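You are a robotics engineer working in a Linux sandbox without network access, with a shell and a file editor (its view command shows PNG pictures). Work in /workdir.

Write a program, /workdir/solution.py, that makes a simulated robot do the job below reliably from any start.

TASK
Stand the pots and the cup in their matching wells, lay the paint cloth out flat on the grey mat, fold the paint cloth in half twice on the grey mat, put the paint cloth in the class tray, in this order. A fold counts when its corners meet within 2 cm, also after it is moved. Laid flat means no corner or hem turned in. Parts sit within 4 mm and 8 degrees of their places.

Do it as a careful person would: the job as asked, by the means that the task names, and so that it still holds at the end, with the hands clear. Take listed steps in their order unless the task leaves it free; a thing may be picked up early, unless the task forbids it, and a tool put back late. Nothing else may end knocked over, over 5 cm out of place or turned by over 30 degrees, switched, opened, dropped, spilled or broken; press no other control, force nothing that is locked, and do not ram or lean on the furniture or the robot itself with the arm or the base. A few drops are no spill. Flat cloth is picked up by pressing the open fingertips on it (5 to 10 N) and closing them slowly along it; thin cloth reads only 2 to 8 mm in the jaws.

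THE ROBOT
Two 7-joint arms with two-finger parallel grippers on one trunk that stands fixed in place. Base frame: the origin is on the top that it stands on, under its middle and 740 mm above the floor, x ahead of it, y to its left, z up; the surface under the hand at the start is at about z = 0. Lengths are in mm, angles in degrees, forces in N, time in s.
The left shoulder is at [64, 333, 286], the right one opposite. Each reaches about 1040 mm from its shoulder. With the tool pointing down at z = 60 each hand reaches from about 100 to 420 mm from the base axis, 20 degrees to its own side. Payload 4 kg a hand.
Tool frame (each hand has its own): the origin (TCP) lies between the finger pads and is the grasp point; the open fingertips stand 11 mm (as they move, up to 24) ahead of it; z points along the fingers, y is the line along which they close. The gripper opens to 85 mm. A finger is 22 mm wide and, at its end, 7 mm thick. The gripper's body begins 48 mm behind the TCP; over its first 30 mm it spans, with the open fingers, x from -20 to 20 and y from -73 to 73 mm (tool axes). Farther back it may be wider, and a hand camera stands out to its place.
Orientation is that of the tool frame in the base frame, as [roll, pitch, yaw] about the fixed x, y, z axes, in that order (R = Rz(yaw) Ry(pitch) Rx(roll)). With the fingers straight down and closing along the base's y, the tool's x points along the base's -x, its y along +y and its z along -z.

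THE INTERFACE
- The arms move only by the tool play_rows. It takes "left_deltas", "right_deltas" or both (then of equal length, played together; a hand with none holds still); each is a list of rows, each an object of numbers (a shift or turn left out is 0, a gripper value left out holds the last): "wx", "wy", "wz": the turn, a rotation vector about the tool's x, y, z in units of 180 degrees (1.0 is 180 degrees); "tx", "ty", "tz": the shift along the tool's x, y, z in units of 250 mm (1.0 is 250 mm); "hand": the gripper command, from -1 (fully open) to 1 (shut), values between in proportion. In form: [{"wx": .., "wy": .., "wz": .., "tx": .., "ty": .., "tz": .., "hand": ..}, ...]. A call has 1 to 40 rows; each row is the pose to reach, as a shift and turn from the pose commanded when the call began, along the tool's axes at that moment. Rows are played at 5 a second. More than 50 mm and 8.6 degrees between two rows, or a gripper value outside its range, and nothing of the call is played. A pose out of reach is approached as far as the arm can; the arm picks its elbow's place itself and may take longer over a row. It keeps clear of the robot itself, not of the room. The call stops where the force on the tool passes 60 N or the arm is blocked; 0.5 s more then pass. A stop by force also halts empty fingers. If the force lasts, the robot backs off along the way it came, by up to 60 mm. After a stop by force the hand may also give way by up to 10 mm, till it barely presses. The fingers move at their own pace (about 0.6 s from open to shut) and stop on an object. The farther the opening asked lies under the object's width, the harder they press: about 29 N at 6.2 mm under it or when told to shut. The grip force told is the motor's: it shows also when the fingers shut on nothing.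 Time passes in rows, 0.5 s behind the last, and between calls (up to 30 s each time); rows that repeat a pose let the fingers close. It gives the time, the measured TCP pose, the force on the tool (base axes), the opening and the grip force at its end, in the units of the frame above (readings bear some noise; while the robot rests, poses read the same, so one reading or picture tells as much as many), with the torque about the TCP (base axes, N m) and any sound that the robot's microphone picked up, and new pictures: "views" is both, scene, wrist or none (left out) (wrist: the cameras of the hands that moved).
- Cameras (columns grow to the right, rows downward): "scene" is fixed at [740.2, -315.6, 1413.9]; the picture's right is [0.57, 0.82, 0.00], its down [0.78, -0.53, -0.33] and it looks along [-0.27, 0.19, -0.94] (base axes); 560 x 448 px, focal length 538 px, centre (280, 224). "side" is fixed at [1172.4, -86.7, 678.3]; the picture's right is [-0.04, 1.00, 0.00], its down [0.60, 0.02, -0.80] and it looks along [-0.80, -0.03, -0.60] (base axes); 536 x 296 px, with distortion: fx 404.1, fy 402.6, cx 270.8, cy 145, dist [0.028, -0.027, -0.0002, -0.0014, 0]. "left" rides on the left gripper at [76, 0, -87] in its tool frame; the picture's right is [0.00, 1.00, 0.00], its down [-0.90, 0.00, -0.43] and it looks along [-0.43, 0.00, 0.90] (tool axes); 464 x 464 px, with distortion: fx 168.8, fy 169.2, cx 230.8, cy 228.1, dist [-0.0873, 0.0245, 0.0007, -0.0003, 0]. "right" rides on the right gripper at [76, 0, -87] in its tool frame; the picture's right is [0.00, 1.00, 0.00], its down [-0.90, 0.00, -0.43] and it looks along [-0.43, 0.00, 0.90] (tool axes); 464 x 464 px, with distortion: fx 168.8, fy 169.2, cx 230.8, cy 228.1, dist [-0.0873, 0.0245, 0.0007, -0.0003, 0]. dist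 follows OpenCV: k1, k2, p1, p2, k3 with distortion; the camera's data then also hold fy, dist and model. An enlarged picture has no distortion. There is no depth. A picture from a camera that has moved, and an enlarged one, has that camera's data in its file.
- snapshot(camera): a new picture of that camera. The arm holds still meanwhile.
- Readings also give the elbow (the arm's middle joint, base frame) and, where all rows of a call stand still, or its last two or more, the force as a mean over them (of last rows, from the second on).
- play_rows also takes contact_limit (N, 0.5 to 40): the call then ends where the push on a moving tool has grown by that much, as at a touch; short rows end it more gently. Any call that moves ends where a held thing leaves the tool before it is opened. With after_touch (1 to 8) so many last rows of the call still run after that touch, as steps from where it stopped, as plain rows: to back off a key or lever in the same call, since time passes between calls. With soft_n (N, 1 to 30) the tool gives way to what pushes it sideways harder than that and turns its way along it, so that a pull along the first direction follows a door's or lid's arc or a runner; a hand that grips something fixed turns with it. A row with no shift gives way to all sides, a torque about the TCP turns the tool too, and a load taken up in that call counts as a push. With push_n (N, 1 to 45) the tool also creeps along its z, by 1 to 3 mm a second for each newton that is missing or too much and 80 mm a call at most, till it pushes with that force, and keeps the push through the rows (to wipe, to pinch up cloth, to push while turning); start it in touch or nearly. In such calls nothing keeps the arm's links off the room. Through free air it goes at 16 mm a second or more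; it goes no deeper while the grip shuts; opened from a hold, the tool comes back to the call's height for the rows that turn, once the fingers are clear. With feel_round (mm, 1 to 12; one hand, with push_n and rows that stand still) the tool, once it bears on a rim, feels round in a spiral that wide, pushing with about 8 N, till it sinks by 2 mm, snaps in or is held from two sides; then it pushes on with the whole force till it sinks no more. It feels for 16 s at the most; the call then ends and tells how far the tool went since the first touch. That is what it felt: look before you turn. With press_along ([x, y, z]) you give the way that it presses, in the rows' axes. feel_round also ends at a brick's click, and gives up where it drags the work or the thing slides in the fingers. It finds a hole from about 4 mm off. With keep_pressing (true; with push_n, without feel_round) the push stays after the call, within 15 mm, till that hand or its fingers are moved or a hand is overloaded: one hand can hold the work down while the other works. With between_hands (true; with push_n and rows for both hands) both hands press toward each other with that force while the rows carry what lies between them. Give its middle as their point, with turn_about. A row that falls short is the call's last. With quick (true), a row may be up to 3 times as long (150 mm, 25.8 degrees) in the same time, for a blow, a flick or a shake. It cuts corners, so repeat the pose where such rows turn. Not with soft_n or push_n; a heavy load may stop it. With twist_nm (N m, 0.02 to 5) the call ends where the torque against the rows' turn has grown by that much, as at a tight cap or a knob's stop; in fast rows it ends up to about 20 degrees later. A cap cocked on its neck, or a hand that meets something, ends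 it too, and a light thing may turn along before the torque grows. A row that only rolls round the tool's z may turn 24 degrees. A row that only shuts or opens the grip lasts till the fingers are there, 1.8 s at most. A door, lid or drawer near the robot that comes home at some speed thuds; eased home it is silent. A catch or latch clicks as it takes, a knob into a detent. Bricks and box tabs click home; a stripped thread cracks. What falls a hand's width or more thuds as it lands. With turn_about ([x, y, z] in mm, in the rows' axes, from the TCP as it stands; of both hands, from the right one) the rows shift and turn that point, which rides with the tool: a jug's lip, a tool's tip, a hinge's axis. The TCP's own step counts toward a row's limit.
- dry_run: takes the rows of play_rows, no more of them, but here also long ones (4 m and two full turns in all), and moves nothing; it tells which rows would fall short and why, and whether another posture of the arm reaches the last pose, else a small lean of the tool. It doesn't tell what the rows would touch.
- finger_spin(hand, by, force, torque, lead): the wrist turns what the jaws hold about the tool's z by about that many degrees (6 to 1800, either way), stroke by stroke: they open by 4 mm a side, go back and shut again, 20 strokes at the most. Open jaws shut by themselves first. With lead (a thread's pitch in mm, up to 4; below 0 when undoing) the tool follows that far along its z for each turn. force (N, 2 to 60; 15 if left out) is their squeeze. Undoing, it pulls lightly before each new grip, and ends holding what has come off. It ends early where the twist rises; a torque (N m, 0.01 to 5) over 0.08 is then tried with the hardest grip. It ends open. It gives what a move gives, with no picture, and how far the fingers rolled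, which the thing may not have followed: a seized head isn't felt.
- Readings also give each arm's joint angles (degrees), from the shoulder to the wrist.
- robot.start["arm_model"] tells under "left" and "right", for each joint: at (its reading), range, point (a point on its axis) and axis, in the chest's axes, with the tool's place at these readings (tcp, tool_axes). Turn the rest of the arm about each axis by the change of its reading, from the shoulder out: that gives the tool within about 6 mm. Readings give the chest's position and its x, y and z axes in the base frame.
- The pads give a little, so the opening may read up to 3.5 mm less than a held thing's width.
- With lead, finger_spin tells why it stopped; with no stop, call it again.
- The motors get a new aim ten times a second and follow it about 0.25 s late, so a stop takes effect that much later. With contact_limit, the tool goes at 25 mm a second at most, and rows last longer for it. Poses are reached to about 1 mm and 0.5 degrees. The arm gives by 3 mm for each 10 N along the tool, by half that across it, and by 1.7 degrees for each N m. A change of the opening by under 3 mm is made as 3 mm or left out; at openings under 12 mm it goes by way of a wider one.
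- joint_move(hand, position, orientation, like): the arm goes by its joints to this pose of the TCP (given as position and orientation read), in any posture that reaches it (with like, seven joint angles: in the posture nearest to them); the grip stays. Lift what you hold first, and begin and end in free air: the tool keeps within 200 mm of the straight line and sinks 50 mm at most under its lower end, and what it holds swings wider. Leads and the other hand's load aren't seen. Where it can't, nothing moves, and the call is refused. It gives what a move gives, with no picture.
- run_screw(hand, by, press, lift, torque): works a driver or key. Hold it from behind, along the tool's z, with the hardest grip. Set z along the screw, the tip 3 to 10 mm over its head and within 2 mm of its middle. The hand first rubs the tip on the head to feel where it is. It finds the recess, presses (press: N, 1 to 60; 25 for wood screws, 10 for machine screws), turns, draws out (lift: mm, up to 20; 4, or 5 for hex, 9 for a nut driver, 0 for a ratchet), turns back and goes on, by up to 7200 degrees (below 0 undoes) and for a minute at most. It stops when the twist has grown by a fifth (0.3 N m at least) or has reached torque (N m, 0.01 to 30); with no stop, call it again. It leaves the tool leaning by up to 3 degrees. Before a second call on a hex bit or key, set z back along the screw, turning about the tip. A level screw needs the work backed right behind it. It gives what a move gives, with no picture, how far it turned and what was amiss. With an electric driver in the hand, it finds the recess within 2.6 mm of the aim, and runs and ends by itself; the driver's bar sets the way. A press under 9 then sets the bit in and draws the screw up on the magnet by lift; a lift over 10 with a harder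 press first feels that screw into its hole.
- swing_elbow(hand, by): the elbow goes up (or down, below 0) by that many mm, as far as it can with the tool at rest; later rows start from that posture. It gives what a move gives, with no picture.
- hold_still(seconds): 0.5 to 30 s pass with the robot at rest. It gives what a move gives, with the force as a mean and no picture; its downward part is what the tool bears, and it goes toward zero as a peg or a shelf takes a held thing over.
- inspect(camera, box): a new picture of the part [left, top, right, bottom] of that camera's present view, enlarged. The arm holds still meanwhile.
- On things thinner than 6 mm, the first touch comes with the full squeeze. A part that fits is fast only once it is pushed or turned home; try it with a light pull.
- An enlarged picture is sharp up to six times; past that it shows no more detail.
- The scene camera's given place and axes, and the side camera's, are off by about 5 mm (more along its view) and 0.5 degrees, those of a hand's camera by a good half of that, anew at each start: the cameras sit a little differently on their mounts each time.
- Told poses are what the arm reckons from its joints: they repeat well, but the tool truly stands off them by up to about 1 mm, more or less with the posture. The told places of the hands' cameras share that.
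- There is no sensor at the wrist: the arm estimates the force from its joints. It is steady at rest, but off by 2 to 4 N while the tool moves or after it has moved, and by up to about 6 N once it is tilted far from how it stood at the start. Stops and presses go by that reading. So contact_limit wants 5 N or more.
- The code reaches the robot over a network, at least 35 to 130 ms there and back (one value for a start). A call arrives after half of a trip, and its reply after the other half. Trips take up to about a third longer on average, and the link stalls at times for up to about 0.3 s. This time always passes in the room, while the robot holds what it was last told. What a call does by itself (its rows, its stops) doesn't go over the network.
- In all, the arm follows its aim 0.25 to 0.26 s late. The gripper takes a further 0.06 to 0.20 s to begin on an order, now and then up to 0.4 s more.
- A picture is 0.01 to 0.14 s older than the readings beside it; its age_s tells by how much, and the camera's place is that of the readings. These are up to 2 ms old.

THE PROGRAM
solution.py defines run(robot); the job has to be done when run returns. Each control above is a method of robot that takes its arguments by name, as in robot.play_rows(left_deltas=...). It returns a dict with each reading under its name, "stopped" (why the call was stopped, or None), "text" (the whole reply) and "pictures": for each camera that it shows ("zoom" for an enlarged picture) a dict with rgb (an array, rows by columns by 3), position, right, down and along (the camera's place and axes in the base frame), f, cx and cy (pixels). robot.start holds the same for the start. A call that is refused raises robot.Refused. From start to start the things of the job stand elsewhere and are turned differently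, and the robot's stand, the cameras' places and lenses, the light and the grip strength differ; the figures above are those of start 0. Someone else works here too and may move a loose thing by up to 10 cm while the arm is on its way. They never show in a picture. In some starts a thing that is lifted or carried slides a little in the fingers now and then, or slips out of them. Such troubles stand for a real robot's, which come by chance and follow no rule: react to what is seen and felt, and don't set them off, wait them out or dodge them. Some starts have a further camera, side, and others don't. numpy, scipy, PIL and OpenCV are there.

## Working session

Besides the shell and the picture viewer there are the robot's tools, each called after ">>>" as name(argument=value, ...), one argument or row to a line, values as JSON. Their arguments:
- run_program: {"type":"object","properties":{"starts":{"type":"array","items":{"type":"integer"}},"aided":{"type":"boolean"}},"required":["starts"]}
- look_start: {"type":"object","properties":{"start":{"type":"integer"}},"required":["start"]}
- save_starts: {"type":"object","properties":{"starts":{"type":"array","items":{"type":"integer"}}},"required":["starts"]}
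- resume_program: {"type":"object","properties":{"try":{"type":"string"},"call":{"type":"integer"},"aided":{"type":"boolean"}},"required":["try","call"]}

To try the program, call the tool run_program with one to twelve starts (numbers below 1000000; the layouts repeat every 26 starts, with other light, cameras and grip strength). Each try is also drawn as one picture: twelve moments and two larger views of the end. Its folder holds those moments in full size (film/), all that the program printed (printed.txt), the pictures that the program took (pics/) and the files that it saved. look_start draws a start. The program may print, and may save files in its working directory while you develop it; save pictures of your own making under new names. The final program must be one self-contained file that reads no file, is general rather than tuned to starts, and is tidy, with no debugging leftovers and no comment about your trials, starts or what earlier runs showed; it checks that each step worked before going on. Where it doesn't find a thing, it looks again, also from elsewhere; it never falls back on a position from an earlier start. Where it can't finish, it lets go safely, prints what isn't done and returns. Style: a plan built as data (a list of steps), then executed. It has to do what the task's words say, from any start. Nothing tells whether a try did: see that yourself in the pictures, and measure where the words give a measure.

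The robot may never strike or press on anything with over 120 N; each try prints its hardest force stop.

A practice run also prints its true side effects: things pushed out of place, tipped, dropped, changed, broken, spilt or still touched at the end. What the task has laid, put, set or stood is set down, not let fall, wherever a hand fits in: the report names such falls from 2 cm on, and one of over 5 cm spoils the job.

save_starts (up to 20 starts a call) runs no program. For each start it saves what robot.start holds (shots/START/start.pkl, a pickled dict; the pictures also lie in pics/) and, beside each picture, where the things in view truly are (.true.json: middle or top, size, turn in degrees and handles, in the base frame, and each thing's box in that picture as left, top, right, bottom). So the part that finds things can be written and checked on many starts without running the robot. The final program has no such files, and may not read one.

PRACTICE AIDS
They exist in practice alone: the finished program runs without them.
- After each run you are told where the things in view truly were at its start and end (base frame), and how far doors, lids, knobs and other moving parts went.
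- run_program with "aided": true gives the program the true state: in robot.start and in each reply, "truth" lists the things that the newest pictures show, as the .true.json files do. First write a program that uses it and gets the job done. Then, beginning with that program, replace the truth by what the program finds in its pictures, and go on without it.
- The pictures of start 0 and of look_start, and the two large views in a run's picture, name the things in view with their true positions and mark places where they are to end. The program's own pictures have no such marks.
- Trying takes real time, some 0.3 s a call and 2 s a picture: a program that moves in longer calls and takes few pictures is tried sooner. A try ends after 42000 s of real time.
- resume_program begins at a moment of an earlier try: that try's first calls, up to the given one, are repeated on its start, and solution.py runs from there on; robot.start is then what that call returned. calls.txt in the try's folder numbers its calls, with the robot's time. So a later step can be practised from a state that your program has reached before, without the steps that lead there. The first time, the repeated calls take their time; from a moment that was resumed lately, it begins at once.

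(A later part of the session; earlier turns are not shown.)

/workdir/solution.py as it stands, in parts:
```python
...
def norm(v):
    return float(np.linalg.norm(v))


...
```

>>> run_program(
  starts=[312,314,316,318,320,322,324,326,328,330,332,334],
)

```text
start 312: the program ran to its end; ended at 435 s after 160 calls; force stops 0; side effects: none; picture: runs/050_start312/film.png
truly, at the start (base frame, mm): white class paint pot middle [245.0, -245.0, 22.0], turned -40.0 degrees; yellow class paint pot middle [120.0, -74.0, 22.0], turned -73.0 degrees; red class paint pot middle [442.0, -197.0, 22.0], turned -99.0 degrees; blue class paint pot middle [374.0, -181.0, 22.0], turned -54.0 degrees; black class paint pot middle [283.0, -163.0, 22.0], turned -77.0 degrees; green rinsing cup middle [539.0, -170.0, 30.0], turned -109.0 degrees; paint cloth middle [259.0, -411.0, 21.0], its own corners [[284.0, -421.0, 1.0], [195.0, -478.0, 1.0], [350.0, -474.0, 1.0], [284.0, -260.0, 2.0]], 28% lying open; grey mat top [410.0, 120.0, 0.0], turned -90.0 degrees; class tray top [522.0, -362.0, 6.0], turned -90.0 degrees; class tray middle [495.0, -362.0, 10.0], turned -90.0 degrees
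truly, at the end (base frame, mm): white class paint pot middle [404.0, -263.0, 28.0], turned 10.0 degrees; yellow class paint pot middle [404.0, -301.0, 28.0], turned -73.0 degrees; red class paint pot middle [405.0, -338.0, 28.0], turned -98.0 degrees; blue class paint pot middle [405.0, -376.0, 28.0], turned -54.0 degrees; black class paint pot middle [406.0, -414.0, 28.0], turned -75.0 degrees; green rinsing cup middle [408.0, -456.0, 36.0], turned -110.0 degrees; paint cloth middle [519.0, -358.0, 9.0], its own corners [[454.0, -270.0, 7.0], [454.0, -264.0, 11.0], [453.0, -263.0, 8.0], [463.0, -262.0, 7.0]], 26% lying open; grey mat top [410.0, 120.0, 0.0], turned -90.0 degrees; class tray top [523.0, -361.0, 6.0], turned -90.0 degrees; teal t-shirt middle [274.0, 513.0, 31.0], its own corners (two of the hem, then the upper outer ends) [[197.0, 506.0, 1.0], [269.0, 516.0, 1.0], [325.0, 412.0, 1.0], [220.0, 588.0, 1.0]], the middle of its top edge [359.0, 489.0, 5.0], 20% lying open; folded teal t-shirt middle [531.0, 505.0, 31.0], turned -89.0 degrees; class tray middle [496.0, -361.0, 10.0], turned -90.0 degrees; folded teal t-shirt middle [530.0, 497.0, 10.0], turned -91.0 degrees
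  21.0 s  Done: find the tray and its wells
  39.0 s  Done: stand the cup in its well
  57.9 s  Done: stand the black pot in its well
  73.8 s  Done: stand the blue pot in its well
  89.2 s  Done: stand the red pot in its well
 108.8 s  Done: stand the yellow pot in its well
 144.0 s  Done: stand the white pot in its well
 147.9 s  Done: find the grey mat
 293.6 s  Done: lay the cloth flat on the mat
 332.5 s  Done: fold the cloth once
 386.3 s  The cloth's four corners lie within 12 mm
 386.3 s  Done: fold the cloth a second time
 425.8 s  The cloth's four corners lie within 10 mm
 425.8 s  Done: put the cloth in the tray
 432.3 s  Done: see that the pots and the cup still stand in their wells

start 314: the program ran to its end; ended at 393 s after 149 calls; force stops 0; side effects: none; picture: runs/050_start314/film.png
truly, at the start (base frame, mm): white class paint pot middle [363.0, -70.0, 22.0], turned -87.0 degrees; yellow class paint pot middle [197.0, -161.0, 22.0], turned -43.0 degrees; red class paint pot middle [608.0, -68.0, 22.0], turned -25.0 degrees; blue class paint pot middle [234.0, -65.0, 22.0], turned -83.0 degrees; black class paint pot middle [296.0, -84.0, 22.0], turned -132.0 degrees; green rinsing cup middle [521.0, -66.0, 30.0], turned -178.0 degrees; paint cloth middle [229.0, -322.0, 22.0], its own corners [[240.0, -328.0, 1.0], [128.0, -376.0, 2.0], [305.0, -412.0, 1.0], [307.0, -189.0, 1.0]], 29% lying open; grey mat top [410.0, 220.0, 0.0], turned -90.0 degrees; class tray top [522.0, -262.0, 6.0], turned -90.0 degrees; class tray middle [495.0, -262.0, 10.0], turned -90.0 degrees
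truly, at the end (base frame, mm): white class paint pot middle [402.0, -163.0, 28.0], turned -87.0 degrees; yellow class paint pot middle [402.0, -199.0, 28.0], turned -44.0 degrees; red class paint pot middle [402.0, -238.0, 28.0], turned -26.0 degrees; blue class paint pot middle [402.0, -276.0, 28.0], turned -82.0 degrees; black class paint pot middle [402.0, -314.0, 28.0], turned -132.0 degrees; green rinsing cup middle [404.0, -356.0, 36.0], turned -178.0 degrees; paint cloth middle [520.0, -257.0, 9.0], its own corners [[453.0, -168.0, 7.0], [461.0, -160.0, 14.0], [462.0, -160.0, 12.0], [458.0, -160.0, 11.0]], 27% lying open; grey mat top [410.0, 220.0, 0.0], turned -90.0 degrees; class tray top [522.0, -262.0, 6.0], turned -90.0 degrees; teal t-shirt middle [275.0, 613.0, 31.0], its own corners (two of the hem, then the upper outer ends) [[197.0, 606.0, 1.0], [269.0, 616.0, 1.0], [325.0, 512.0, 1.0], [221.0, 688.0, 1.0]], the middle of its top edge [359.0, 589.0, 5.0], 20% lying open; folded teal t-shirt middle [531.0, 605.0, 31.0], turned -89.0 degrees; folded teal t-shirt middle [530.0, 597.0, 10.0], turned -91.0 degrees; class tray middle [495.0, -262.0, 10.0], turned -90.0 degrees
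  20.3 s  Done: find the tray and its wells
  36.4 s  Done: stand the cup in its well
  53.0 s  Done: stand the black pot in its well
  73.1 s  Done: stand the blue pot in its well
  89.1 s  Done: stand the red pot in its well
 105.7 s  Done: stand the yellow pot in its well
 127.3 s  Done: stand the white pot in its well
 131.1 s  Done: find the grey mat
 260.1 s  Done: lay the cloth flat on the mat
 291.8 s  Done: fold the cloth once
 346.9 s  The cloth's four corners lie within 14 mm
 346.9 s  Done: fold the cloth a second time
 382.0 s  The cloth's four corners lie within 12 mm
 382.0 s  Done: put the cloth in the tray
 387.6 s  Done: see that the pots and the cup still stand in their wells

start 316: the program ran to its end; ended at 926 s after 340 calls; force stops 0; side effects: none; picture: runs/050_start316/film.png
truly, at the start (base frame, mm): white class paint pot middle [376.0, -131.0, 22.0], turned -82.0 degrees; yellow class paint pot middle [237.0, -220.0, 22.0], turned 125.0 degrees; red class paint pot middle [435.0, -122.0, 22.0], turned -90.0 degrees; blue class paint pot middle [293.0, -147.0, 22.0], turned 117.0 degrees; black class paint pot middle [120.0, -176.0, 22.0], turned 152.0 degrees; green rinsing cup middle [548.0, -127.0, 30.0], turned 91.0 degrees; paint cloth middle [226.0, -357.0, 24.0], its own corners [[249.0, -349.0, 1.0], [149.0, -424.0, 1.0], [295.0, -419.0, 1.0], [258.0, -212.0, 25.0]], 28% lying open; grey mat top [410.0, 170.0, 0.0], turned -90.0 degrees; class tray top [522.0, -312.0, 6.0], turned -90.0 degrees; class tray middle [495.0, -312.0, 10.0], turned -90.0 degrees
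truly, at the end (base frame, mm): white class paint pot middle [403.0, -211.0, 28.0], turned -83.0 degrees; yellow class paint pot middle [402.0, -249.0, 28.0], turned 144.0 degrees; red class paint pot middle [401.0, -287.0, 28.0], turned -52.0 degrees; blue class paint pot middle [401.0, -323.0, 28.0], turned 115.0 degrees; black class paint pot middle [400.0, -363.0, 28.0], turned 151.0 degrees; green rinsing cup middle [401.0, -404.0, 36.0], turned 89.0 degrees; paint cloth middle [515.0, -310.0, 9.0], its own corners [[452.0, -212.0, 13.0], [458.0, -212.0, 10.0], [453.0, -219.0, 7.0], [454.0, -214.0, 14.0]], 26% lying open; grey mat top [410.0, 170.0, 0.0], turned -90.0 degrees; class tray top [520.0, -311.0, 6.0], turned -91.0 degrees; teal t-shirt middle [275.0, 563.0, 31.0], its own corners (two of the hem, then the upper outer ends) [[197.0, 556.0, 1.0], [269.0, 566.0, 1.0], [325.0, 462.0, 1.0], [221.0, 638.0, 1.0]], the middle of its top edge [359.0, 539.0, 5.0], 20% lying open; folded teal t-shirt middle [531.0, 555.0, 31.0], turned -89.0 degrees; folded teal t-shirt middle [530.0, 547.0, 10.0], turned -91.0 degrees; class tray middle [493.0, -311.0, 10.0], turned -91.0 degrees
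  20.6 s  Done: find the tray and its wells
  39.3 s  Done: stand the cup in its well
  59.2 s  Done: stand the black pot in its well
  75.1 s  Done: stand the blue pot in its well
  91.4 s  Done: stand the red pot in its well
 108.4 s  Done: stand the yellow pot in its well
 128.6 s  Done: stand the white pot in its well
 132.3 s  Done: find the grey mat
 339.1 s  Done: lay the cloth flat on the mat
 370.9 s  Done: fold the cloth once
 432.0 s  Failed: fold the cloth a second time
 479.8 s  Setback: the cloth left the right hand
 493.2 s  Setback: the cloth left the right hand
 576.6 s  Setback: the cloth left the left hand
 773.9 s  Done: lay the cloth flat on the mat
 806.7 s  Done: fold the cloth once
 847.0 s  The cloth's four corners lie within 10 mm
 847.0 s  Done: fold the cloth a second time
 880.5 s  The cloth's four corners lie within 8 mm
 880.5 s  Done: put the cloth in the tray
 923.1 s  Done: see that the pots and the cup still stand in their wells

start 318: the program ran to its end; ended at 445 s after 169 calls; force stops 0; side effects: none; picture: runs/050_start318/film.png
truly, at the start (base frame, mm): white class paint pot middle [359.0, -126.0, 22.0], turned -14.0 degrees; yellow class paint pot middle [107.0, -9.0, 22.0], turned -56.0 degrees; red class paint pot middle [241.0, -206.0, 22.0], turned 88.0 degrees; blue class paint pot middle [247.0, -117.0, 22.0], turned 140.0 degrees; black class paint pot middle [129.0, -177.0, 22.0], turned 137.0 degrees; green rinsing cup middle [471.0, -122.0, 30.0], turned -119.0 degrees; paint cloth middle [263.0, -335.0, 21.0], its own corners [[281.0, -352.0, 5.0], [188.0, -428.0, 3.0], [346.0, -392.0, 1.0], [293.0, -184.0, 2.0]], 30% lying open; grey mat top [410.0, 170.0, 0.0], turned -90.0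 degrees; class tray top [522.0, -312.0, 6.0], turned -90.0 degrees; class tray middle [495.0, -312.0, 10.0], turned -90.0 degrees
truly, at the end (base frame, mm): white class paint pot middle [403.0, -211.0, 28.0], turned -14.0 degrees; yellow class paint pot middle [403.0, -249.0, 28.0], turned -136.0 degrees; red class paint pot middle [403.0, -288.0, 28.0], turned 117.0 degrees; blue class paint pot middle [402.0, -326.0, 28.0], turned 140.0 degrees; black class paint pot middle [404.0, -364.0, 28.0], turned 137.0 degrees; green rinsing cup middle [406.0, -406.0, 36.0], turned -118.0 degrees; paint cloth middle [524.0, -304.0, 9.0], its own corners [[458.0, -209.0, 9.0], [470.0, -203.0, 10.0], [467.0, -203.0, 11.0], [461.0, -212.0, 7.0]], 27% lying open; grey mat top [410.0, 170.0, 0.0], turned -90.0 degrees; class tray top [522.0, -312.0, 6.0], turned -90.0 degrees; teal t-shirt middle [274.0, 563.0, 31.0], its own corners (two of the hem, then the upper outer ends) [[197.0, 556.0, 1.0], [269.0, 566.0, 1.0], [325.0, 462.0, 1.0], [220.0, 638.0, 1.0]], the middle of its top edge [359.0, 539.0, 5.0], 20% lying open; folded teal t-shirt middle [531.0, 555.0, 31.0], turned -89.0 degrees; folded teal t-shirt middle [530.0, 547.0, 10.0], turned -91.0 degrees; class tray middle [495.0, -312.0, 10.0], turned -90.0 degrees
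  20.2 s  Done: find the tray and its wells
  36.3 s  Done: stand the cup in its well
  56.0 s  Done: stand the black pot in its well
  73.4 s  Done: stand the blue pot in its well
  90.7 s  Done: stand the red pot in its well
 110.6 s  Done: stand the yellow pot in its well
 125.3 s  Done: stand the white pot in its well
 130.6 s  Done: find the grey mat
 321.8 s  Done: lay the cloth flat on the mat
 354.7 s  Done: fold the cloth once
 401.3 s  The cloth's four corners lie within 17 mm
 401.3 s  Done: fold the cloth a second time
 434.8 s  The cloth's four corners lie within 16 mm
 434.8 s  Done: put the cloth in the tray
 440.2 s  Done: see that the pots and the cup still stand in their wells

start 320: the program ran to its end; ended at 467 s after 195 calls; force stops 0; side effects: none; picture: runs/050_start320/film.png
truly, at the start (base frame, mm): white class paint pot middle [358.0, -126.0, 22.0], turned -65.0 degrees; yellow class paint pot middle [181.0, -221.0, 22.0], turned -147.0 degrees; red class paint pot middle [432.0, -144.0, 22.0], turned -127.0 degrees; blue class paint pot middle [281.0, -115.0, 22.0], turned 45.0 degrees; black class paint pot middle [583.0, -137.0, 22.0], turned 12.0 degrees; green rinsing cup middle [520.0, -132.0, 30.0], turned -80.0 degrees; paint cloth middle [249.0, -365.0, 23.0], its own corners [[258.0, -368.0, 1.0], [164.0, -434.0, 4.0], [336.0, -397.0, 1.0], [287.0, -205.0, 1.0]], 27% lying open; grey mat top [410.0, 170.0, 0.0], turned -90.0 degrees; class tray top [522.0, -312.0, 6.0], turned -90.0 degrees; class tray middle [495.0, -312.0, 10.0], turned -90.0 degrees
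truly, at the end (base frame, mm): white class paint pot middle [403.0, -211.0, 28.0], turned -65.0 degrees; yellow class paint pot middle [402.0, -248.0, 28.0], turned -132.0 degrees; red class paint pot middle [402.0, -287.0, 28.0], turned -127.0 degrees; blue class paint pot middle [402.0, -324.0, 28.0], turned 44.0 degrees; black class paint pot middle [402.0, -362.0, 28.0], turned 9.0 degrees; green rinsing cup middle [404.0, -405.0, 36.0], turned -114.0 degrees; paint cloth middle [518.0, -304.0, 9.0], its own corners [[457.0, -208.0, 8.0], [454.0, -206.0, 10.0], [453.0, -207.0, 11.0], [462.0, -212.0, 7.0]], 26% lying open; grey mat top [410.0, 170.0, 0.0], turned -90.0 degrees; class tray top [521.0, -312.0, 6.0], turned -90.0 degrees; teal t-shirt middle [275.0, 563.0, 31.0], its own corners (two of the hem, then the upper outer ends) [[197.0, 556.0, 1.0], [269.0, 566.0, 1.0], [325.0, 462.0, 1.0], [221.0, 638.0, 1.0]], the middle of its top edge [359.0, 539.0, 5.0], 20% lying open; folded teal t-shirt middle [531.0, 555.0, 31.0], turned -89.0 degrees; folded teal t-shirt middle [530.0, 547.0, 10.0], turned -91.0 degrees; class tray middle [494.0, -312.0, 10.0], turned -90.0 degrees
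  20.7 s  Done: find the tray and its wells
  31.4 s  Setback: the cup left the fingers before it was set down
 111.5 s  Done: stand the cup in its well
 136.2 s  Done: stand the black pot in its well
 154.0 s  Done: stand the blue pot in its well
 170.3 s  Done: stand the red pot in its well
 189.2 s  Done: stand the yellow pot in its well
 203.7 s  Done: stand the white pot in its well
 209.2 s  Done: find the grey mat
 345.5 s  Done: lay the cloth flat on the mat
 374.7 s  Done: fold the cloth once
 420.9 s  The cloth's four corners lie within 13 mm
 420.9 s  Done: fold the cloth a second time
 456.0 s  The cloth's four corners lie within 12 mm
 456.0 s  Done: put the cloth in the tray
 461.7 s  Done: see that the pots and the cup still stand in their wells

start 322: the program ran to its end; ended at 414 s after 163 calls; force stops 0; side effects: none; picture: runs/050_start322/film.png
truly, at the start (base frame, mm): white class paint pot middle [304.0, -75.0, 22.0], turned -164.0 degrees; yellow class paint pot middle [88.0, -228.0, 22.0], turned 54.0 degrees; red class paint pot middle [368.0, -106.0, 22.0], turned -90.0 degrees; blue class paint pot middle [160.0, -71.0, 22.0], turned -90.0 degrees; black class paint pot middle [67.0, -90.0, 22.0], turned 82.0 degrees; green rinsing cup middle [496.0, -70.0, 30.0], turned -102.0 degrees; paint cloth middle [210.0, -327.0, 22.0], its own corners [[234.0, -326.0, 1.0], [135.0, -421.0, 1.0], [302.0, -382.0, 1.0], [250.0, -173.0, 2.0]], 30% lying open; grey mat top [360.0, 220.0, 0.0], turned -90.0 degrees; class tray top [472.0, -262.0, 6.0], turned -90.0 degrees; class tray middle [445.0, -262.0, 10.0], turned -90.0 degrees
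truly, at the end (base frame, mm): white class paint pot middle [357.0, -163.0, 28.0], turned -167.0 degrees; yellow class paint pot middle [357.0, -201.0, 28.0], turned 92.0 degrees; red class paint pot middle [357.0, -238.0, 28.0], turned -91.0 degrees; blue class paint pot middle [357.0, -276.0, 28.0], turned -101.0 degrees; black class paint pot middle [356.0, -315.0, 28.0], turned 61.0 degrees; green rinsing cup middle [357.0, -358.0, 36.0], turned -103.0 degrees; paint cloth middle [475.0, -259.0, 9.0], its own corners [[411.0, -169.0, 7.0], [413.0, -162.0, 12.0], [414.0, -162.0, 10.0], [417.0, -161.0, 7.0]], 26% lying open; grey mat top [360.0, 220.0, 0.0], turned -90.0 degrees; class tray top [475.0, -264.0, 6.0], turned -90.0 degrees; folded teal t-shirt middle [481.0, 605.0, 31.0], turned -89.0 degrees; folded teal t-shirt middle [480.0, 597.0, 10.0], turned -91.0 degrees; teal t-shirt middle [225.0, 613.0, 31.0], its own corners (two of the hem, then the upper outer ends) [[147.0, 606.0, 1.0], [219.0, 616.0, 1.0], [275.0, 512.0, 1.0], [171.0, 688.0, 1.0]], the middle of its top edge [309.0, 589.0, 5.0], 20% lying open; class tray middle [448.0, -263.0, 10.0], turned -90.0 degrees
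  20.5 s  Done: find the tray and its wells
  45.4 s  Done: stand the cup in its well
  67.9 s  Done: stand the black pot in its well
  87.7 s  Done: stand the blue pot in its well
 103.5 s  Done: stand the red pot in its well
 136.2 s  Done: stand the yellow pot in its well
 158.3 s  Done: stand the white pot in its well
 162.3 s  Done: find the grey mat
 293.6 s  Done: lay the cloth flat on the mat
 326.6 s  Done: fold the cloth once
 368.3 s  The cloth's four corners lie within 11 mm
 368.3 s  Done: fold the cloth a second time
 403.1 s  The cloth's four corners lie within 10 mm
 403.1 s  Done: put the cloth in the tray
 408.6 s  Done: see that the pots and the cup still stand in their wells

start 324: the program ran to its end; ended at 721 s after 277 calls; force stops 0; side effects: none; picture: runs/050_start324/film.png
truly, at the start (base frame, mm): white class paint pot middle [406.0, -148.0, 22.0], turned -89.0 degrees; yellow class paint pot middle [183.0, -264.0, 22.0], turned -12.0 degrees; red class paint pot middle [466.0, -110.0, 22.0], turned -59.0 degrees; blue class paint pot middle [95.0, -57.0, 22.0], turned -180.0 degrees; black class paint pot middle [175.0, -114.0, 22.0], turned 29.0 degrees; green rinsing cup middle [630.0, -115.0, 30.0], turned 100.0 degrees; paint cloth middle [250.0, -387.0, 23.0], its own corners [[271.0, -391.0, 1.0], [174.0, -449.0, 1.0], [324.0, -468.0, 1.0], [300.0, -241.0, 1.0]], 27% lying open; grey mat top [410.0, 170.0, 0.0], turned -90.0 degrees; class tray top [522.0, -312.0, 6.0], turned -90.0 degrees; class tray middle [495.0, -312.0, 10.0], turned -90.0 degrees
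truly, at the end (base frame, mm): white class paint pot middle [403.0, -213.0, 28.0], turned -89.0 degrees; yellow class paint pot middle [404.0, -250.0, 28.0], turned -12.0 degrees; red class paint pot middle [404.0, -289.0, 28.0], turned -59.0 degrees; blue class paint pot middle [404.0, -326.0, 28.0], turned 151.0 degrees; black class paint pot middle [403.0, -364.0, 28.0], turned 29.0 degrees; green rinsing cup middle [406.0, -407.0, 36.0], turned 105.0 degrees; paint cloth middle [517.0, -308.0, 10.0], its own corners [[451.0, -221.0, 7.0], [456.0, -212.0, 10.0], [456.0, -211.0, 8.0], [459.0, -210.0, 7.0]], 26% lying open; grey mat top [410.0, 170.0, 0.0], turned -90.0 degrees; class tray top [522.0, -312.0, 6.0], turned -90.0 degrees; teal t-shirt middle [275.0, 563.0, 31.0], its own corners (two of the hem, then the upper outer ends) [[197.0, 556.0, 1.0], [269.0, 566.0, 1.0], [325.0, 462.0, 1.0], [221.0, 638.0, 1.0]], the middle of its top edge [359.0, 539.0, 5.0], 20% lying open; folded teal t-shirt middle [531.0, 555.0, 31.0], turned -89.0 degrees; folded teal t-shirt middle [530.0, 547.0, 10.0], turned -91.0 degrees; class tray middle [495.0, -312.0, 10.0], turned -90.0 degrees
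  20.9 s  Done: find the tray and its wells
  41.5 s  Done: stand the cup in its well
  60.6 s  Done: stand the black pot in its well
  80.8 s  Done: stand the blue pot in its well
  94.7 s  Done: stand the red pot in its well
 142.0 s  Done: stand the yellow pot in its well
 155.6 s  Done: stand the white pot in its well
 167.2 s  Done: find the grey mat
 314.2 s  Setback: the hands found no way to take the cloth
 431.1 s  Setback: the cloth left the left hand
 485.4 s  Setback: the hands found no way to take the cloth
 596.8 s  Done: lay the cloth flat on the mat
 629.1 s  Done: fold the cloth once
 676.0 s  The cloth's four corners lie within 14 mm
 676.0 s  Done: fold the cloth a second time
 710.8 s  The cloth's four corners lie within 15 mm
 710.8 s  Done: put the cloth in the tray
 716.3 s  Done: see that the pots and the cup still stand in their wells

start 326: the program ran to its end; ended at 690 s after 250 calls; force stops 0; side effects: none; picture: runs/050_start326/film.png
truly, at the start (base frame, mm): white class paint pot middle [248.0, -104.0, 22.0], turned -104.0 degrees; yellow class paint pot middle [99.0, 8.0, 22.0], turned 123.0 degrees; red class paint pot middle [583.0, -64.0, 22.0], turned 140.0 degrees; blue class paint pot middle [56.0, -115.0, 22.0], turned 112.0 degrees; black class paint pot middle [377.0, -100.0, 22.0], turned 39.0 degrees; green rinsing cup middle [450.0, -64.0, 30.0], turned -70.0 degrees; paint cloth middle [210.0, -329.0, 24.0], its own corners [[220.0, -322.0, 1.0], [125.0, -390.0, 4.0], [284.0, -358.0, 1.0], [265.0, -178.0, 1.0]], 28% lying open; grey mat top [360.0, 220.0, 0.0], turned -90.0 degrees; class tray top [472.0, -262.0, 6.0], turned -90.0 degrees; class tray middle [445.0, -262.0, 10.0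], turned -90.0 degrees
truly, at the end (base frame, mm): white class paint pot middle [302.0, -173.0, 28.0], turned -99.0 degrees; yellow class paint pot middle [306.0, -209.0, 28.0], turned -148.0 degrees; red class paint pot middle [311.0, -247.0, 28.0], turned 142.0 degrees; blue class paint pot middle [315.0, -286.0, 28.0], turned 148.0 degrees; black class paint pot middle [320.0, -323.0, 28.0], turned 53.0 degrees; green rinsing cup middle [327.0, -365.0, 36.0], turned -63.0 degrees; paint cloth middle [435.0, -253.0, 10.0], its own corners [[367.0, -166.0, 9.0], [370.0, -156.0, 9.0], [370.0, -158.0, 15.0], [370.0, -167.0, 7.0]], 26% lying open; grey mat top [360.0, 220.0, 0.0], turned -90.0 degrees; class tray top [431.0, -258.0, 6.0], turned -83.0 degrees; folded teal t-shirt middle [481.0, 605.0, 31.0], turned -89.0 degrees; folded teal t-shirt middle [480.0, 597.0, 10.0], turned -91.0 degrees; teal t-shirt middle [225.0, 613.0, 31.0], its own corners (two of the hem, then the upper outer ends) [[147.0, 606.0, 1.0], [219.0, 616.0, 1.0], [275.0, 512.0, 1.0], [171.0, 688.0, 1.0]], the middle of its top edge [309.0, 589.0, 5.0], 20% lying open; class tray middle [405.0, -262.0, 10.0], turned -83.0 degrees
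  20.2 s  Done: find the tray and its wells
  37.4 s  Done: stand the cup in its well
  51.4 s  Setback: the black pot left the fingers before it was set down
  92.1 s  Done: stand the black pot in its well
 111.0 s  Done: stand the blue pot in its well
 151.4 s  Done: stand the red pot in its well
 174.1 s  Done: stand the yellow pot in its well
 195.9 s  Done: stand the white pot in its well
 207.7 s  Done: find the grey mat
 252.6 s  Setback: the hands found no way to take the cloth
 275.1 s  Setback: the hands found no way to take the cloth
 297.7 s  Setback: the hands found no way to take the cloth
 558.3 s  Done: lay the cloth flat on the mat
 599.1 s  Done: fold the cloth once
 647.0 s  The cloth's four corners lie within 17 mm
 647.0 s  Done: fold the cloth a second time
 682.8 s  The cloth's four corners lie within 14 mm
 682.8 s  Done: put the cloth in the tray
 686.6 s  Done: see that the pots and the cup still stand in their wells

start 328: the program ran to its end; ended at 873 s after 313 calls; force stops 0; side effects: none; picture: runs/050_start328/film.png
truly, at the start (base frame, mm): white class paint pot middle [411.0, -136.0, 22.0], turned 92.0 degrees; yellow class paint pot middle [209.0, -231.0, 22.0], turned 155.0 degrees; red class paint pot middle [81.0, -80.0, 22.0], turned 148.0 degrees; blue class paint pot middle [297.0, -132.0, 22.0], turned 33.0 degrees; black class paint pot middle [603.0, -140.0, 22.0], turned -31.0 degrees; green rinsing cup middle [528.0, -149.0, 30.0], turned -87.0 degrees; paint cloth middle [262.0, -318.0, 20.0], its own corners [[287.0, -332.0, 1.0], [188.0, -387.0, 1.0], [363.0, -381.0, 1.0], [280.0, -159.0, 1.0]], 30% lying open; grey mat top [410.0, 170.0, 0.0], turned -90.0 degrees; class tray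 top [522.0, -312.0, 6.0], turned -90.0 degrees; class tray middle [495.0, -312.0, 10.0], turned -90.0 degrees
truly, at the end (base frame, mm): white class paint pot middle [405.0, -210.0, 28.0], turned 93.0 degrees; yellow class paint pot middle [405.0, -249.0, 28.0], turned -155.0 degrees; red class paint pot middle [405.0, -286.0, 28.0], turned 117.0 degrees; blue class paint pot middle [405.0, -324.0, 28.0], turned 32.0 degrees; black class paint pot middle [405.0, -362.0, 28.0], turned -30.0 degrees; green rinsing cup middle [406.0, -405.0, 36.0], turned -91.0 degrees; paint cloth middle [522.0, -307.0, 9.0], its own corners [[466.0, -216.0, 7.0], [456.0, -214.0, 9.0], [456.0, -209.0, 7.0], [466.0, -210.0, 8.0]], 27% lying open; grey mat top [410.0, 170.0, 0.0], turned -90.0 degrees; class tray top [523.0, -311.0, 6.0], turned -90.0 degrees; teal t-shirt middle [274.0, 563.0, 31.0], its own corners (two of the hem, then the upper outer ends) [[197.0, 556.0, 1.0], [269.0, 566.0, 1.0], [325.0, 462.0, 1.0], [220.0, 638.0, 1.0]], the middle of its top edge [359.0, 539.0, 5.0], 20% lying open; folded teal t-shirt middle [531.0, 555.0, 31.0], turned -89.0 degrees; folded teal t-shirt middle [530.0, 547.0, 10.0], turned -91.0 degrees; class tray middle [496.0, -311.0, 10.0], turned -90.0 degrees
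  20.8 s  Done: find the tray and its wells
  36.0 s  Done: stand the cup in its well
  53.3 s  Done: stand the black pot in its well
  71.9 s  Done: stand the blue pot in its well
  92.8 s  Done: stand the red pot in its well
 113.3 s  Done: stand the yellow pot in its well
 129.2 s  Done: stand the white pot in its well
 133.0 s  Done: find the grey mat
 243.1 s  Setback: the hands found no way to take the cloth
 365.6 s  Done: lay the cloth flat on the mat
 403.2 s  Done: fold the cloth once
 454.0 s  The cloth's four corners lie within 13 mm
 454.0 s  Done: fold the cloth a second time
 487.8 s  The cloth's four corners lie within 22 mm
 487.8 s  Failed: put the cloth in the tray
 561.3 s  Setback: the hands found no way to take the cloth
 689.8 s  Done: lay the cloth flat on the mat
 729.5 s  Done: fold the cloth once
 793.4 s  The cloth's four corners lie within 15 mm
 793.4 s  Done: fold the cloth a second time
 827.3 s  The cloth's four corners lie within 13 mm
 827.3 s  Done: put the cloth in the tray
 869.8 s  Done: see that the pots and the cup still stand in their wells

start 330: the program ran to its end; ended at 451 s after 176 calls; force stops 0; side effects: none; picture: runs/050_start330/film.png
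truly, at the start (base frame, mm): white class paint pot middle [448.0, -122.0, 22.0], turned -71.0 degrees; yellow class paint pot middle [294.0, -128.0, 22.0], turned -163.0 degrees; red class paint pot middle [646.0, -128.0, 22.0], turned -31.0 degrees; blue class paint pot middle [113.0, -55.0, 22.0], turned 63.0 degrees; black class paint pot middle [189.0, -129.0, 22.0], turned -2.0 degrees; green rinsing cup middle [524.0, -144.0, 30.0], turned -100.0 degrees; paint cloth middle [250.0, -332.0, 20.0], its own corners [[264.0, -335.0, 1.0], [164.0, -405.0, 3.0], [328.0, -386.0, 1.0], [283.0, -177.0, 1.0]], 29% lying open; grey mat top [410.0, 170.0, 0.0], turned -90.0 degrees; class tray top [522.0, -312.0, 6.0], turned -90.0 degrees; class tray middle [495.0, -312.0, 10.0], turned -90.0 degrees
truly, at the end (base frame, mm): white class paint pot middle [403.0, -215.0, 28.0], turned -71.0 degrees; yellow class paint pot middle [404.0, -252.0, 28.0], turned -163.0 degrees; red class paint pot middle [403.0, -291.0, 28.0], turned -30.0 degrees; blue class paint pot middle [403.0, -329.0, 28.0], turned 134.0 degrees; black class paint pot middle [403.0, -367.0, 28.0], turned -2.0 degrees; green rinsing cup middle [406.0, -408.0, 36.0], turned -99.0 degrees; paint cloth middle [522.0, -307.0, 9.0], its own corners [[464.0, -209.0, 8.0], [465.0, -208.0, 10.0], [462.0, -207.0, 13.0], [462.0, -217.0, 7.0]], 26% lying open; grey mat top [410.0, 170.0, 0.0], turned -90.0 degrees; class tray top [522.0, -313.0, 6.0], turned -90.0 degrees; teal t-shirt middle [275.0, 563.0, 31.0], its own corners (two of the hem, then the upper outer ends) [[197.0, 556.0, 1.0], [269.0, 566.0, 1.0], [325.0, 462.0, 1.0], [221.0, 638.0, 1.0]], the middle of its top edge [359.0, 539.0, 5.0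], 20% lying open; folded teal t-shirt middle [531.0, 555.0, 31.0], turned -89.0 degrees; folded teal t-shirt middle [530.0, 547.0, 10.0], turned -91.0 degrees; class tray middle [495.0, -314.0, 10.0], turned -90.0 degrees
  21.0 s  Done: find the tray and its wells
  39.1 s  Done: stand the cup in its well
  58.7 s  Done: stand the black pot in its well
  81.4 s  Done: stand the blue pot in its well
  99.0 s  Done: stand the red pot in its well
 116.1 s  Done: stand the yellow pot in its well
 132.9 s  Done: stand the white pot in its well
 136.7 s  Done: find the grey mat
 329.3 s  Done: lay the cloth flat on the mat
 364.1 s  Done: fold the cloth once
 406.2 s  The cloth's four corners lie within 12 mm
 406.2 s  Done: fold the cloth a second time
 440.3 s  The cloth's four corners lie within 10 mm
 440.3 s  Done: put the cloth in the tray
 445.9 s  Done: see that the pots and the cup still stand in their wells

start 332: the program ran to its end; ended at 966 s after 359 calls; force stops 0; side effects: none; picture: runs/050_start332/film.png
truly, at the start (base frame, mm): white class paint pot middle [226.0, -123.0, 22.0], turned 115.0 degrees; yellow class paint pot middle [110.0, -214.0, 22.0], turned -74.0 degrees; red class paint pot middle [536.0, -146.0, 22.0], turned 14.0 degrees; blue class paint pot middle [106.0, -146.0, 22.0], turned -71.0 degrees; black class paint pot middle [310.0, -153.0, 22.0], turned 64.0 degrees; green rinsing cup middle [433.0, -111.0, 30.0], turned -119.0 degrees; paint cloth middle [273.0, -333.0, 22.0], its own corners [[284.0, -326.0, 1.0], [182.0, -408.0, 3.0], [357.0, -364.0, 1.0], [315.0, -174.0, 1.0]], 30% lying open; grey mat top [410.0, 170.0, 0.0], turned -90.0 degrees; class tray top [522.0, -312.0, 6.0],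 turned -90.0 degrees; class tray middle [495.0, -312.0, 10.0], turned -90.0 degrees
truly, at the end (base frame, mm): white class paint pot middle [405.0, -214.0, 28.0], turned 116.0 degrees; yellow class paint pot middle [405.0, -251.0, 28.0], turned -75.0 degrees; red class paint pot middle [405.0, -289.0, 28.0], turned 14.0 degrees; blue class paint pot middle [405.0, -327.0, 28.0], turned -69.0 degrees; black class paint pot middle [405.0, -366.0, 28.0], turned 64.0 degrees; green rinsing cup middle [407.0, -407.0, 36.0], turned -118.0 degrees; paint cloth middle [519.0, -316.0, 9.0], its own corners [[451.0, -224.0, 10.0], [454.0, -221.0, 11.0], [453.0, -225.0, 15.0], [456.0, -226.0, 8.0]], 25% lying open; grey mat top [410.0, 170.0, 0.0], turned -90.0 degrees; class tray top [523.0, -313.0, 6.0], turned -90.0 degrees; teal t-shirt middle [275.0, 563.0, 31.0], its own corners (two of the hem, then the upper outer ends) [[197.0, 556.0, 1.0], [269.0, 566.0, 1.0], [325.0, 462.0, 1.0], [221.0, 638.0, 1.0]], the middle of its top edge [359.0, 539.0, 5.0], 20% lying open; folded teal t-shirt middle [531.0, 555.0, 31.0], turned -89.0 degrees; folded teal t-shirt middle [530.0, 547.0, 10.0], turned -91.0 degrees; class tray middle [496.0, -313.0, 10.0], turned -90.0 degrees
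  20.8 s  Done: find the tray and its wells
  39.5 s  Done: stand the cup in its well
  59.8 s  Done: stand the black pot in its well
  80.9 s  Done: stand the blue pot in its well
  97.4 s  Done: stand the red pot in its well
 117.0 s  Done: stand the yellow pot in its well
 134.0 s  Done: stand the white pot in its well
 149.4 s  Done: find the grey mat
 370.7 s  Done: lay the cloth flat on the mat
 403.8 s  Done: fold the cloth once
 445.4 s  The cloth's four corners lie within 15 mm
 445.4 s  Done: fold the cloth a second time
 479.4 s  The cloth's four corners lie within 19 mm
 479.4 s  Failed: put the cloth in the tray
 590.4 s  Setback: the hands found no way to take the cloth
 687.5 s  Setback: the hands found no way to take the cloth
 815.7 s  Done: lay the cloth flat on the mat
 856.4 s  Done: fold the cloth once
 913.8 s  The cloth's four corners lie within 10 mm
 913.8 s  Done: fold the cloth a second time
 955.4 s  The cloth's four corners lie within 10 mm
 955.4 s  Done: put the cloth in the tray
 960.9 s  Done: see that the pots and the cup still stand in their wells

start 334: the program ran to its end; ended at 509 s after 188 calls; force stops 0; side effects: none; picture: runs/050_start334/film.png
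truly, at the start (base frame, mm): white class paint pot middle [276.0, -277.0, 22.0], turned -157.0 degrees; yellow class paint pot middle [139.0, -286.0, 22.0], turned 29.0 degrees; red class paint pot middle [361.0, -266.0, 22.0], turned -36.0 degrees; blue class paint pot middle [-9.0, -161.0, 22.0], turned -63.0 degrees; black class paint pot middle [589.0, -275.0, 22.0], turned -3.0 degrees; green rinsing cup middle [479.0, -290.0, 30.0], turned -130.0 degrees; paint cloth middle [208.0, -515.0, 21.0], its own corners [[230.0, -519.0, 1.0], [141.0, -590.0, 1.0], [274.0, -580.0, 1.0], [237.0, -365.0, 1.0]], 28% lying open; grey mat top [360.0, 20.0, 0.0], turned -90.0 degrees; class tray top [472.0, -462.0, 6.0], turned -90.0 degrees; class tray middle [445.0, -462.0, 10.0], turned -90.0 degrees
truly, at the end (base frame, mm): white class paint pot middle [355.0, -361.0, 28.0], turned -107.0 degrees; yellow class paint pot middle [355.0, -400.0, 28.0], turned 68.0 degrees; red class paint pot middle [355.0, -437.0, 28.0], turned -36.0 degrees; blue class paint pot middle [355.0, -476.0, 28.0], turned -25.0 degrees; black class paint pot middle [354.0, -513.0, 28.0], turned -5.0 degrees; green rinsing cup middle [356.0, -555.0, 36.0], turned -131.0 degrees; paint cloth middle [478.0, -459.0, 10.0], its own corners [[417.0, -359.0, 13.0], [426.0, -365.0, 7.0], [421.0, -360.0, 9.0], [419.0, -359.0, 11.0]], 26% lying open; grey mat top [360.0, 20.0, 0.0], turned -90.0 degrees; class tray top [473.0, -462.0, 6.0], turned -90.0 degrees; class tray middle [446.0, -462.0, 10.0], turned -90.0 degrees; folded teal t-shirt middle [481.0, 405.0, 31.0], turned -89.0 degrees; folded teal t-shirt middle [480.0, 397.0, 10.0], turned -91.0 degrees; teal t-shirt middle [225.0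, 413.0, 31.0], its own corners (two of the hem, then the upper outer ends) [[147.0, 406.0, 1.0], [219.0, 416.0, 1.0], [275.0, 312.0, 1.0], [171.0, 488.0, 1.0]], the middle of its top edge [309.0, 389.0, 5.0], 20% lying open
  21.4 s  Done: find the tray and its wells
  38.1 s  Done: stand the cup in its well
  54.3 s  Done: stand the black pot in its well
  78.8 s  Done: stand the blue pot in its well
  97.4 s  Done: stand the red pot in its well
 122.6 s  Done: stand the yellow pot in its well
 141.1 s  Done: stand the white pot in its well
 144.8 s  Done: find the grey mat
 186.0 s  Setback: the hands found no way to take the cloth
 362.5 s  Done: lay the cloth flat on the mat
 400.0 s  Done: fold the cloth once
 466.5 s  The cloth's four corners lie within 13 mm
 466.5 s  Done: fold the cloth a second time
 502.8 s  The cloth's four corners lie within 11 mm
 502.8 s  Done: put the cloth in the tray
 507.1 s  Done: see that the pots and the cup still stand in their wells
```

```bash
cd /workdir; cmp solution.py final_050.py && echo same; ls runs/050_start312 runs/050_start312/film; cat > t56.py <<'EOF'
import numpy as np, itertools, math
D={312:([[454,-270,7],[454,-264,11],[453,-263,8],[463,-262,7]],[(404,-263),(404,-301),(405,-338),(405,-376),(406,-414),(408,-456)],(496,-361,-90)),
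314:([[453,-168,7],[461,-160,14],[462,-160,12],[458,-160,11]],[(402,-163),(402,-199),(402,-238),(402,-276),(402,-314),(404,-356)],(495,-262,-90)),
316:([[452,-212,13],[458,-212,10],[453,-219,7],[454,-214,14]],[(403,-211),(402,-249),(401,-287),(401,-323),(400,-363),(401,-404)],(493,-311,-91)),
318:([[458,-209,9],[470,-203,10],[467,-203,11],[461,-212,7]],[(403,-211),(403,-249),(403,-288),(402,-326),(404,-364),(406,-406)],(495,-312,-90)),
320:([[457,-208,8],[454,-206,10],[453,-207,11],[462,-212,7]],[(403,-211),(402,-248),(402,-287),(402,-324),(402,-362),(404,-405)],(494,-312,-90)),
322:([[411,-169,7],[413,-162,12],[414,-162,10],[417,-161,7]],[(357,-163),(357,-201),(357,-238),(357,-276),(356,-315),(357,-358)],(448,-263,-90)),
324:([[451,-221,7],[456,-212,10],[456,-211,8],[459,-210,7]],[(403,-213),(404,-250),(404,-289),(404,-326),(403,-364),(406,-407)],(495,-312,-90)),
326:([[367,-166,9],[370,-156,9],[370,-158,15],[370,-167,7]],[(302,-173),(306,-209),(311,-247),(315,-286),(320,-323),(327,-365)],(405,-262,-83)),
328:([[466,-216,7],[456,-214,9],[456,-209,7],[466,-210,8]],[(405,-210),(405,-249),(405,-286),(405,-324),(405,-362),(406,-405)],(496,-311,-90)),
330:([[464,-209,8],[465,-208,10],[462,-207,13],[462,-217,7]],[(403,-215),(404,-252),(403,-291),(403,-329),(403,-367),(406,-408)],(495,-314,-90)),
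332:([[451,-224,10],[454,-221,11],[453,-225,15],[456,-226,8]],[(405,-214),(405,-251),(405,-289),(405,-327),(405,-366),(407,-407)],(496,-313,-90)),
334:([[417,-359,13],[426,-365,7],[421,-360,9],[419,-359,11]],[(355,-361),(355,-400),(355,-437),(355,-476),(354,-513),(356,-555)],(446,-462,-90))}
wells=np.array([(-92,-51.8+38*k) for k in (4,3,2,1,0)]+[(-90,-93.4)])
for s,(C,P,T) in D.items():
    C=np.array(C,float); a=math.radians(T[2]+90); ax=np.array([[math.cos(a),math.sin(a)],[-math.sin(a),math.cos(a)]])
    W=np.array(T[:2])+wells@ax
    print(s,'corners apart (3D) %.1f'%max(np.linalg.norm(p-q) for p,q in itertools.combinations(C,2)),'| off wells',np.linalg.norm(np.array(P)-W,axis=1).round(1),'| corners in tray uv',((C[:,:2]-T[:2])@ax.T).round().max(0),((C[:,:2]-T[:2])@ax.T).round().min(0))
EOF
python3 t56.py
```

```text
same
runs/050_start312:
calls.txt
film
film.png
pics
printed.txt
solution.py

runs/050_start312/film:
00_0s.png
01_28s.png
02_46s.png
03_74s.png
04_103s.png
05_128s.png
06_162s.png
07_196s.png
08_250s.png
09_310s.png
10_368s.png
11_435s.png
312 corners apart (3D) 12.0 | off wells [2.2 2.2 1.6 1.6 2.3 2.6] | corners in tray uv [-33.  99.] [-43.  91.]
314 corners apart (3D) 13.3 | off wells [1.6 1.3 1.  1.  1.  1.2] | corners in tray uv [-33. 102.] [-42.  94.]
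316 corners apart (3D) 9.3 | off wells [1.8 1.8 1.9 0.3 1.8 1.2] | corners in tray uv [-37.  98.] [-43.  91.]
318 corners apart (3D) 13.5 | off wells [0.8 0.8 0.2 1.  1.  1.2] | corners in tray uv [-25. 109.] [-37. 100.]
320 corners apart (3D) 11.0 | off wells [1.3 1.8 0.8 1.8 1.8 0.4] | corners in tray uv [-32. 106.] [-41. 100.]
322 corners apart (3D) 10.0 | off wells [1.  1.  1.3 1.3 0.2 1.9] | corners in tray uv [-31. 102.] [-37.  94.]
324 corners apart (3D) 13.6 | off wells [1.2 1.  1.6 1.  0.2 1.9] | corners in tray uv [-36. 102.] [-44.  91.]
326 corners apart (3D) 12.0 | off wells [0.9 2.5 2.2 1.  1.6 0.7] | corners in tray uv [-22. 109.] [-26.  99.]
328 corners apart (3D) 12.2 | off wells [1.3 1.  1.3 1.3 1.3 0.6] | corners in tray uv [-30. 102.] [-40.  95.]
330 corners apart (3D) 11.7 | off wells [1.2 1.  1.2 1.2 1.2 1.2] | corners in tray uv [-30. 107.] [-33.  97.]
332 corners apart (3D) 7.7 | off wells [1.6 1.  1.  1.  1.6 1.2] | corners in tray uv [-40.  92.] [-45.  87.]
334 corners apart (3D) 12.4 | off wells [1.3 1.  1.3 1.  0.8 0.4] | corners in tray uv [-20. 103.] [-29.  97.]
```

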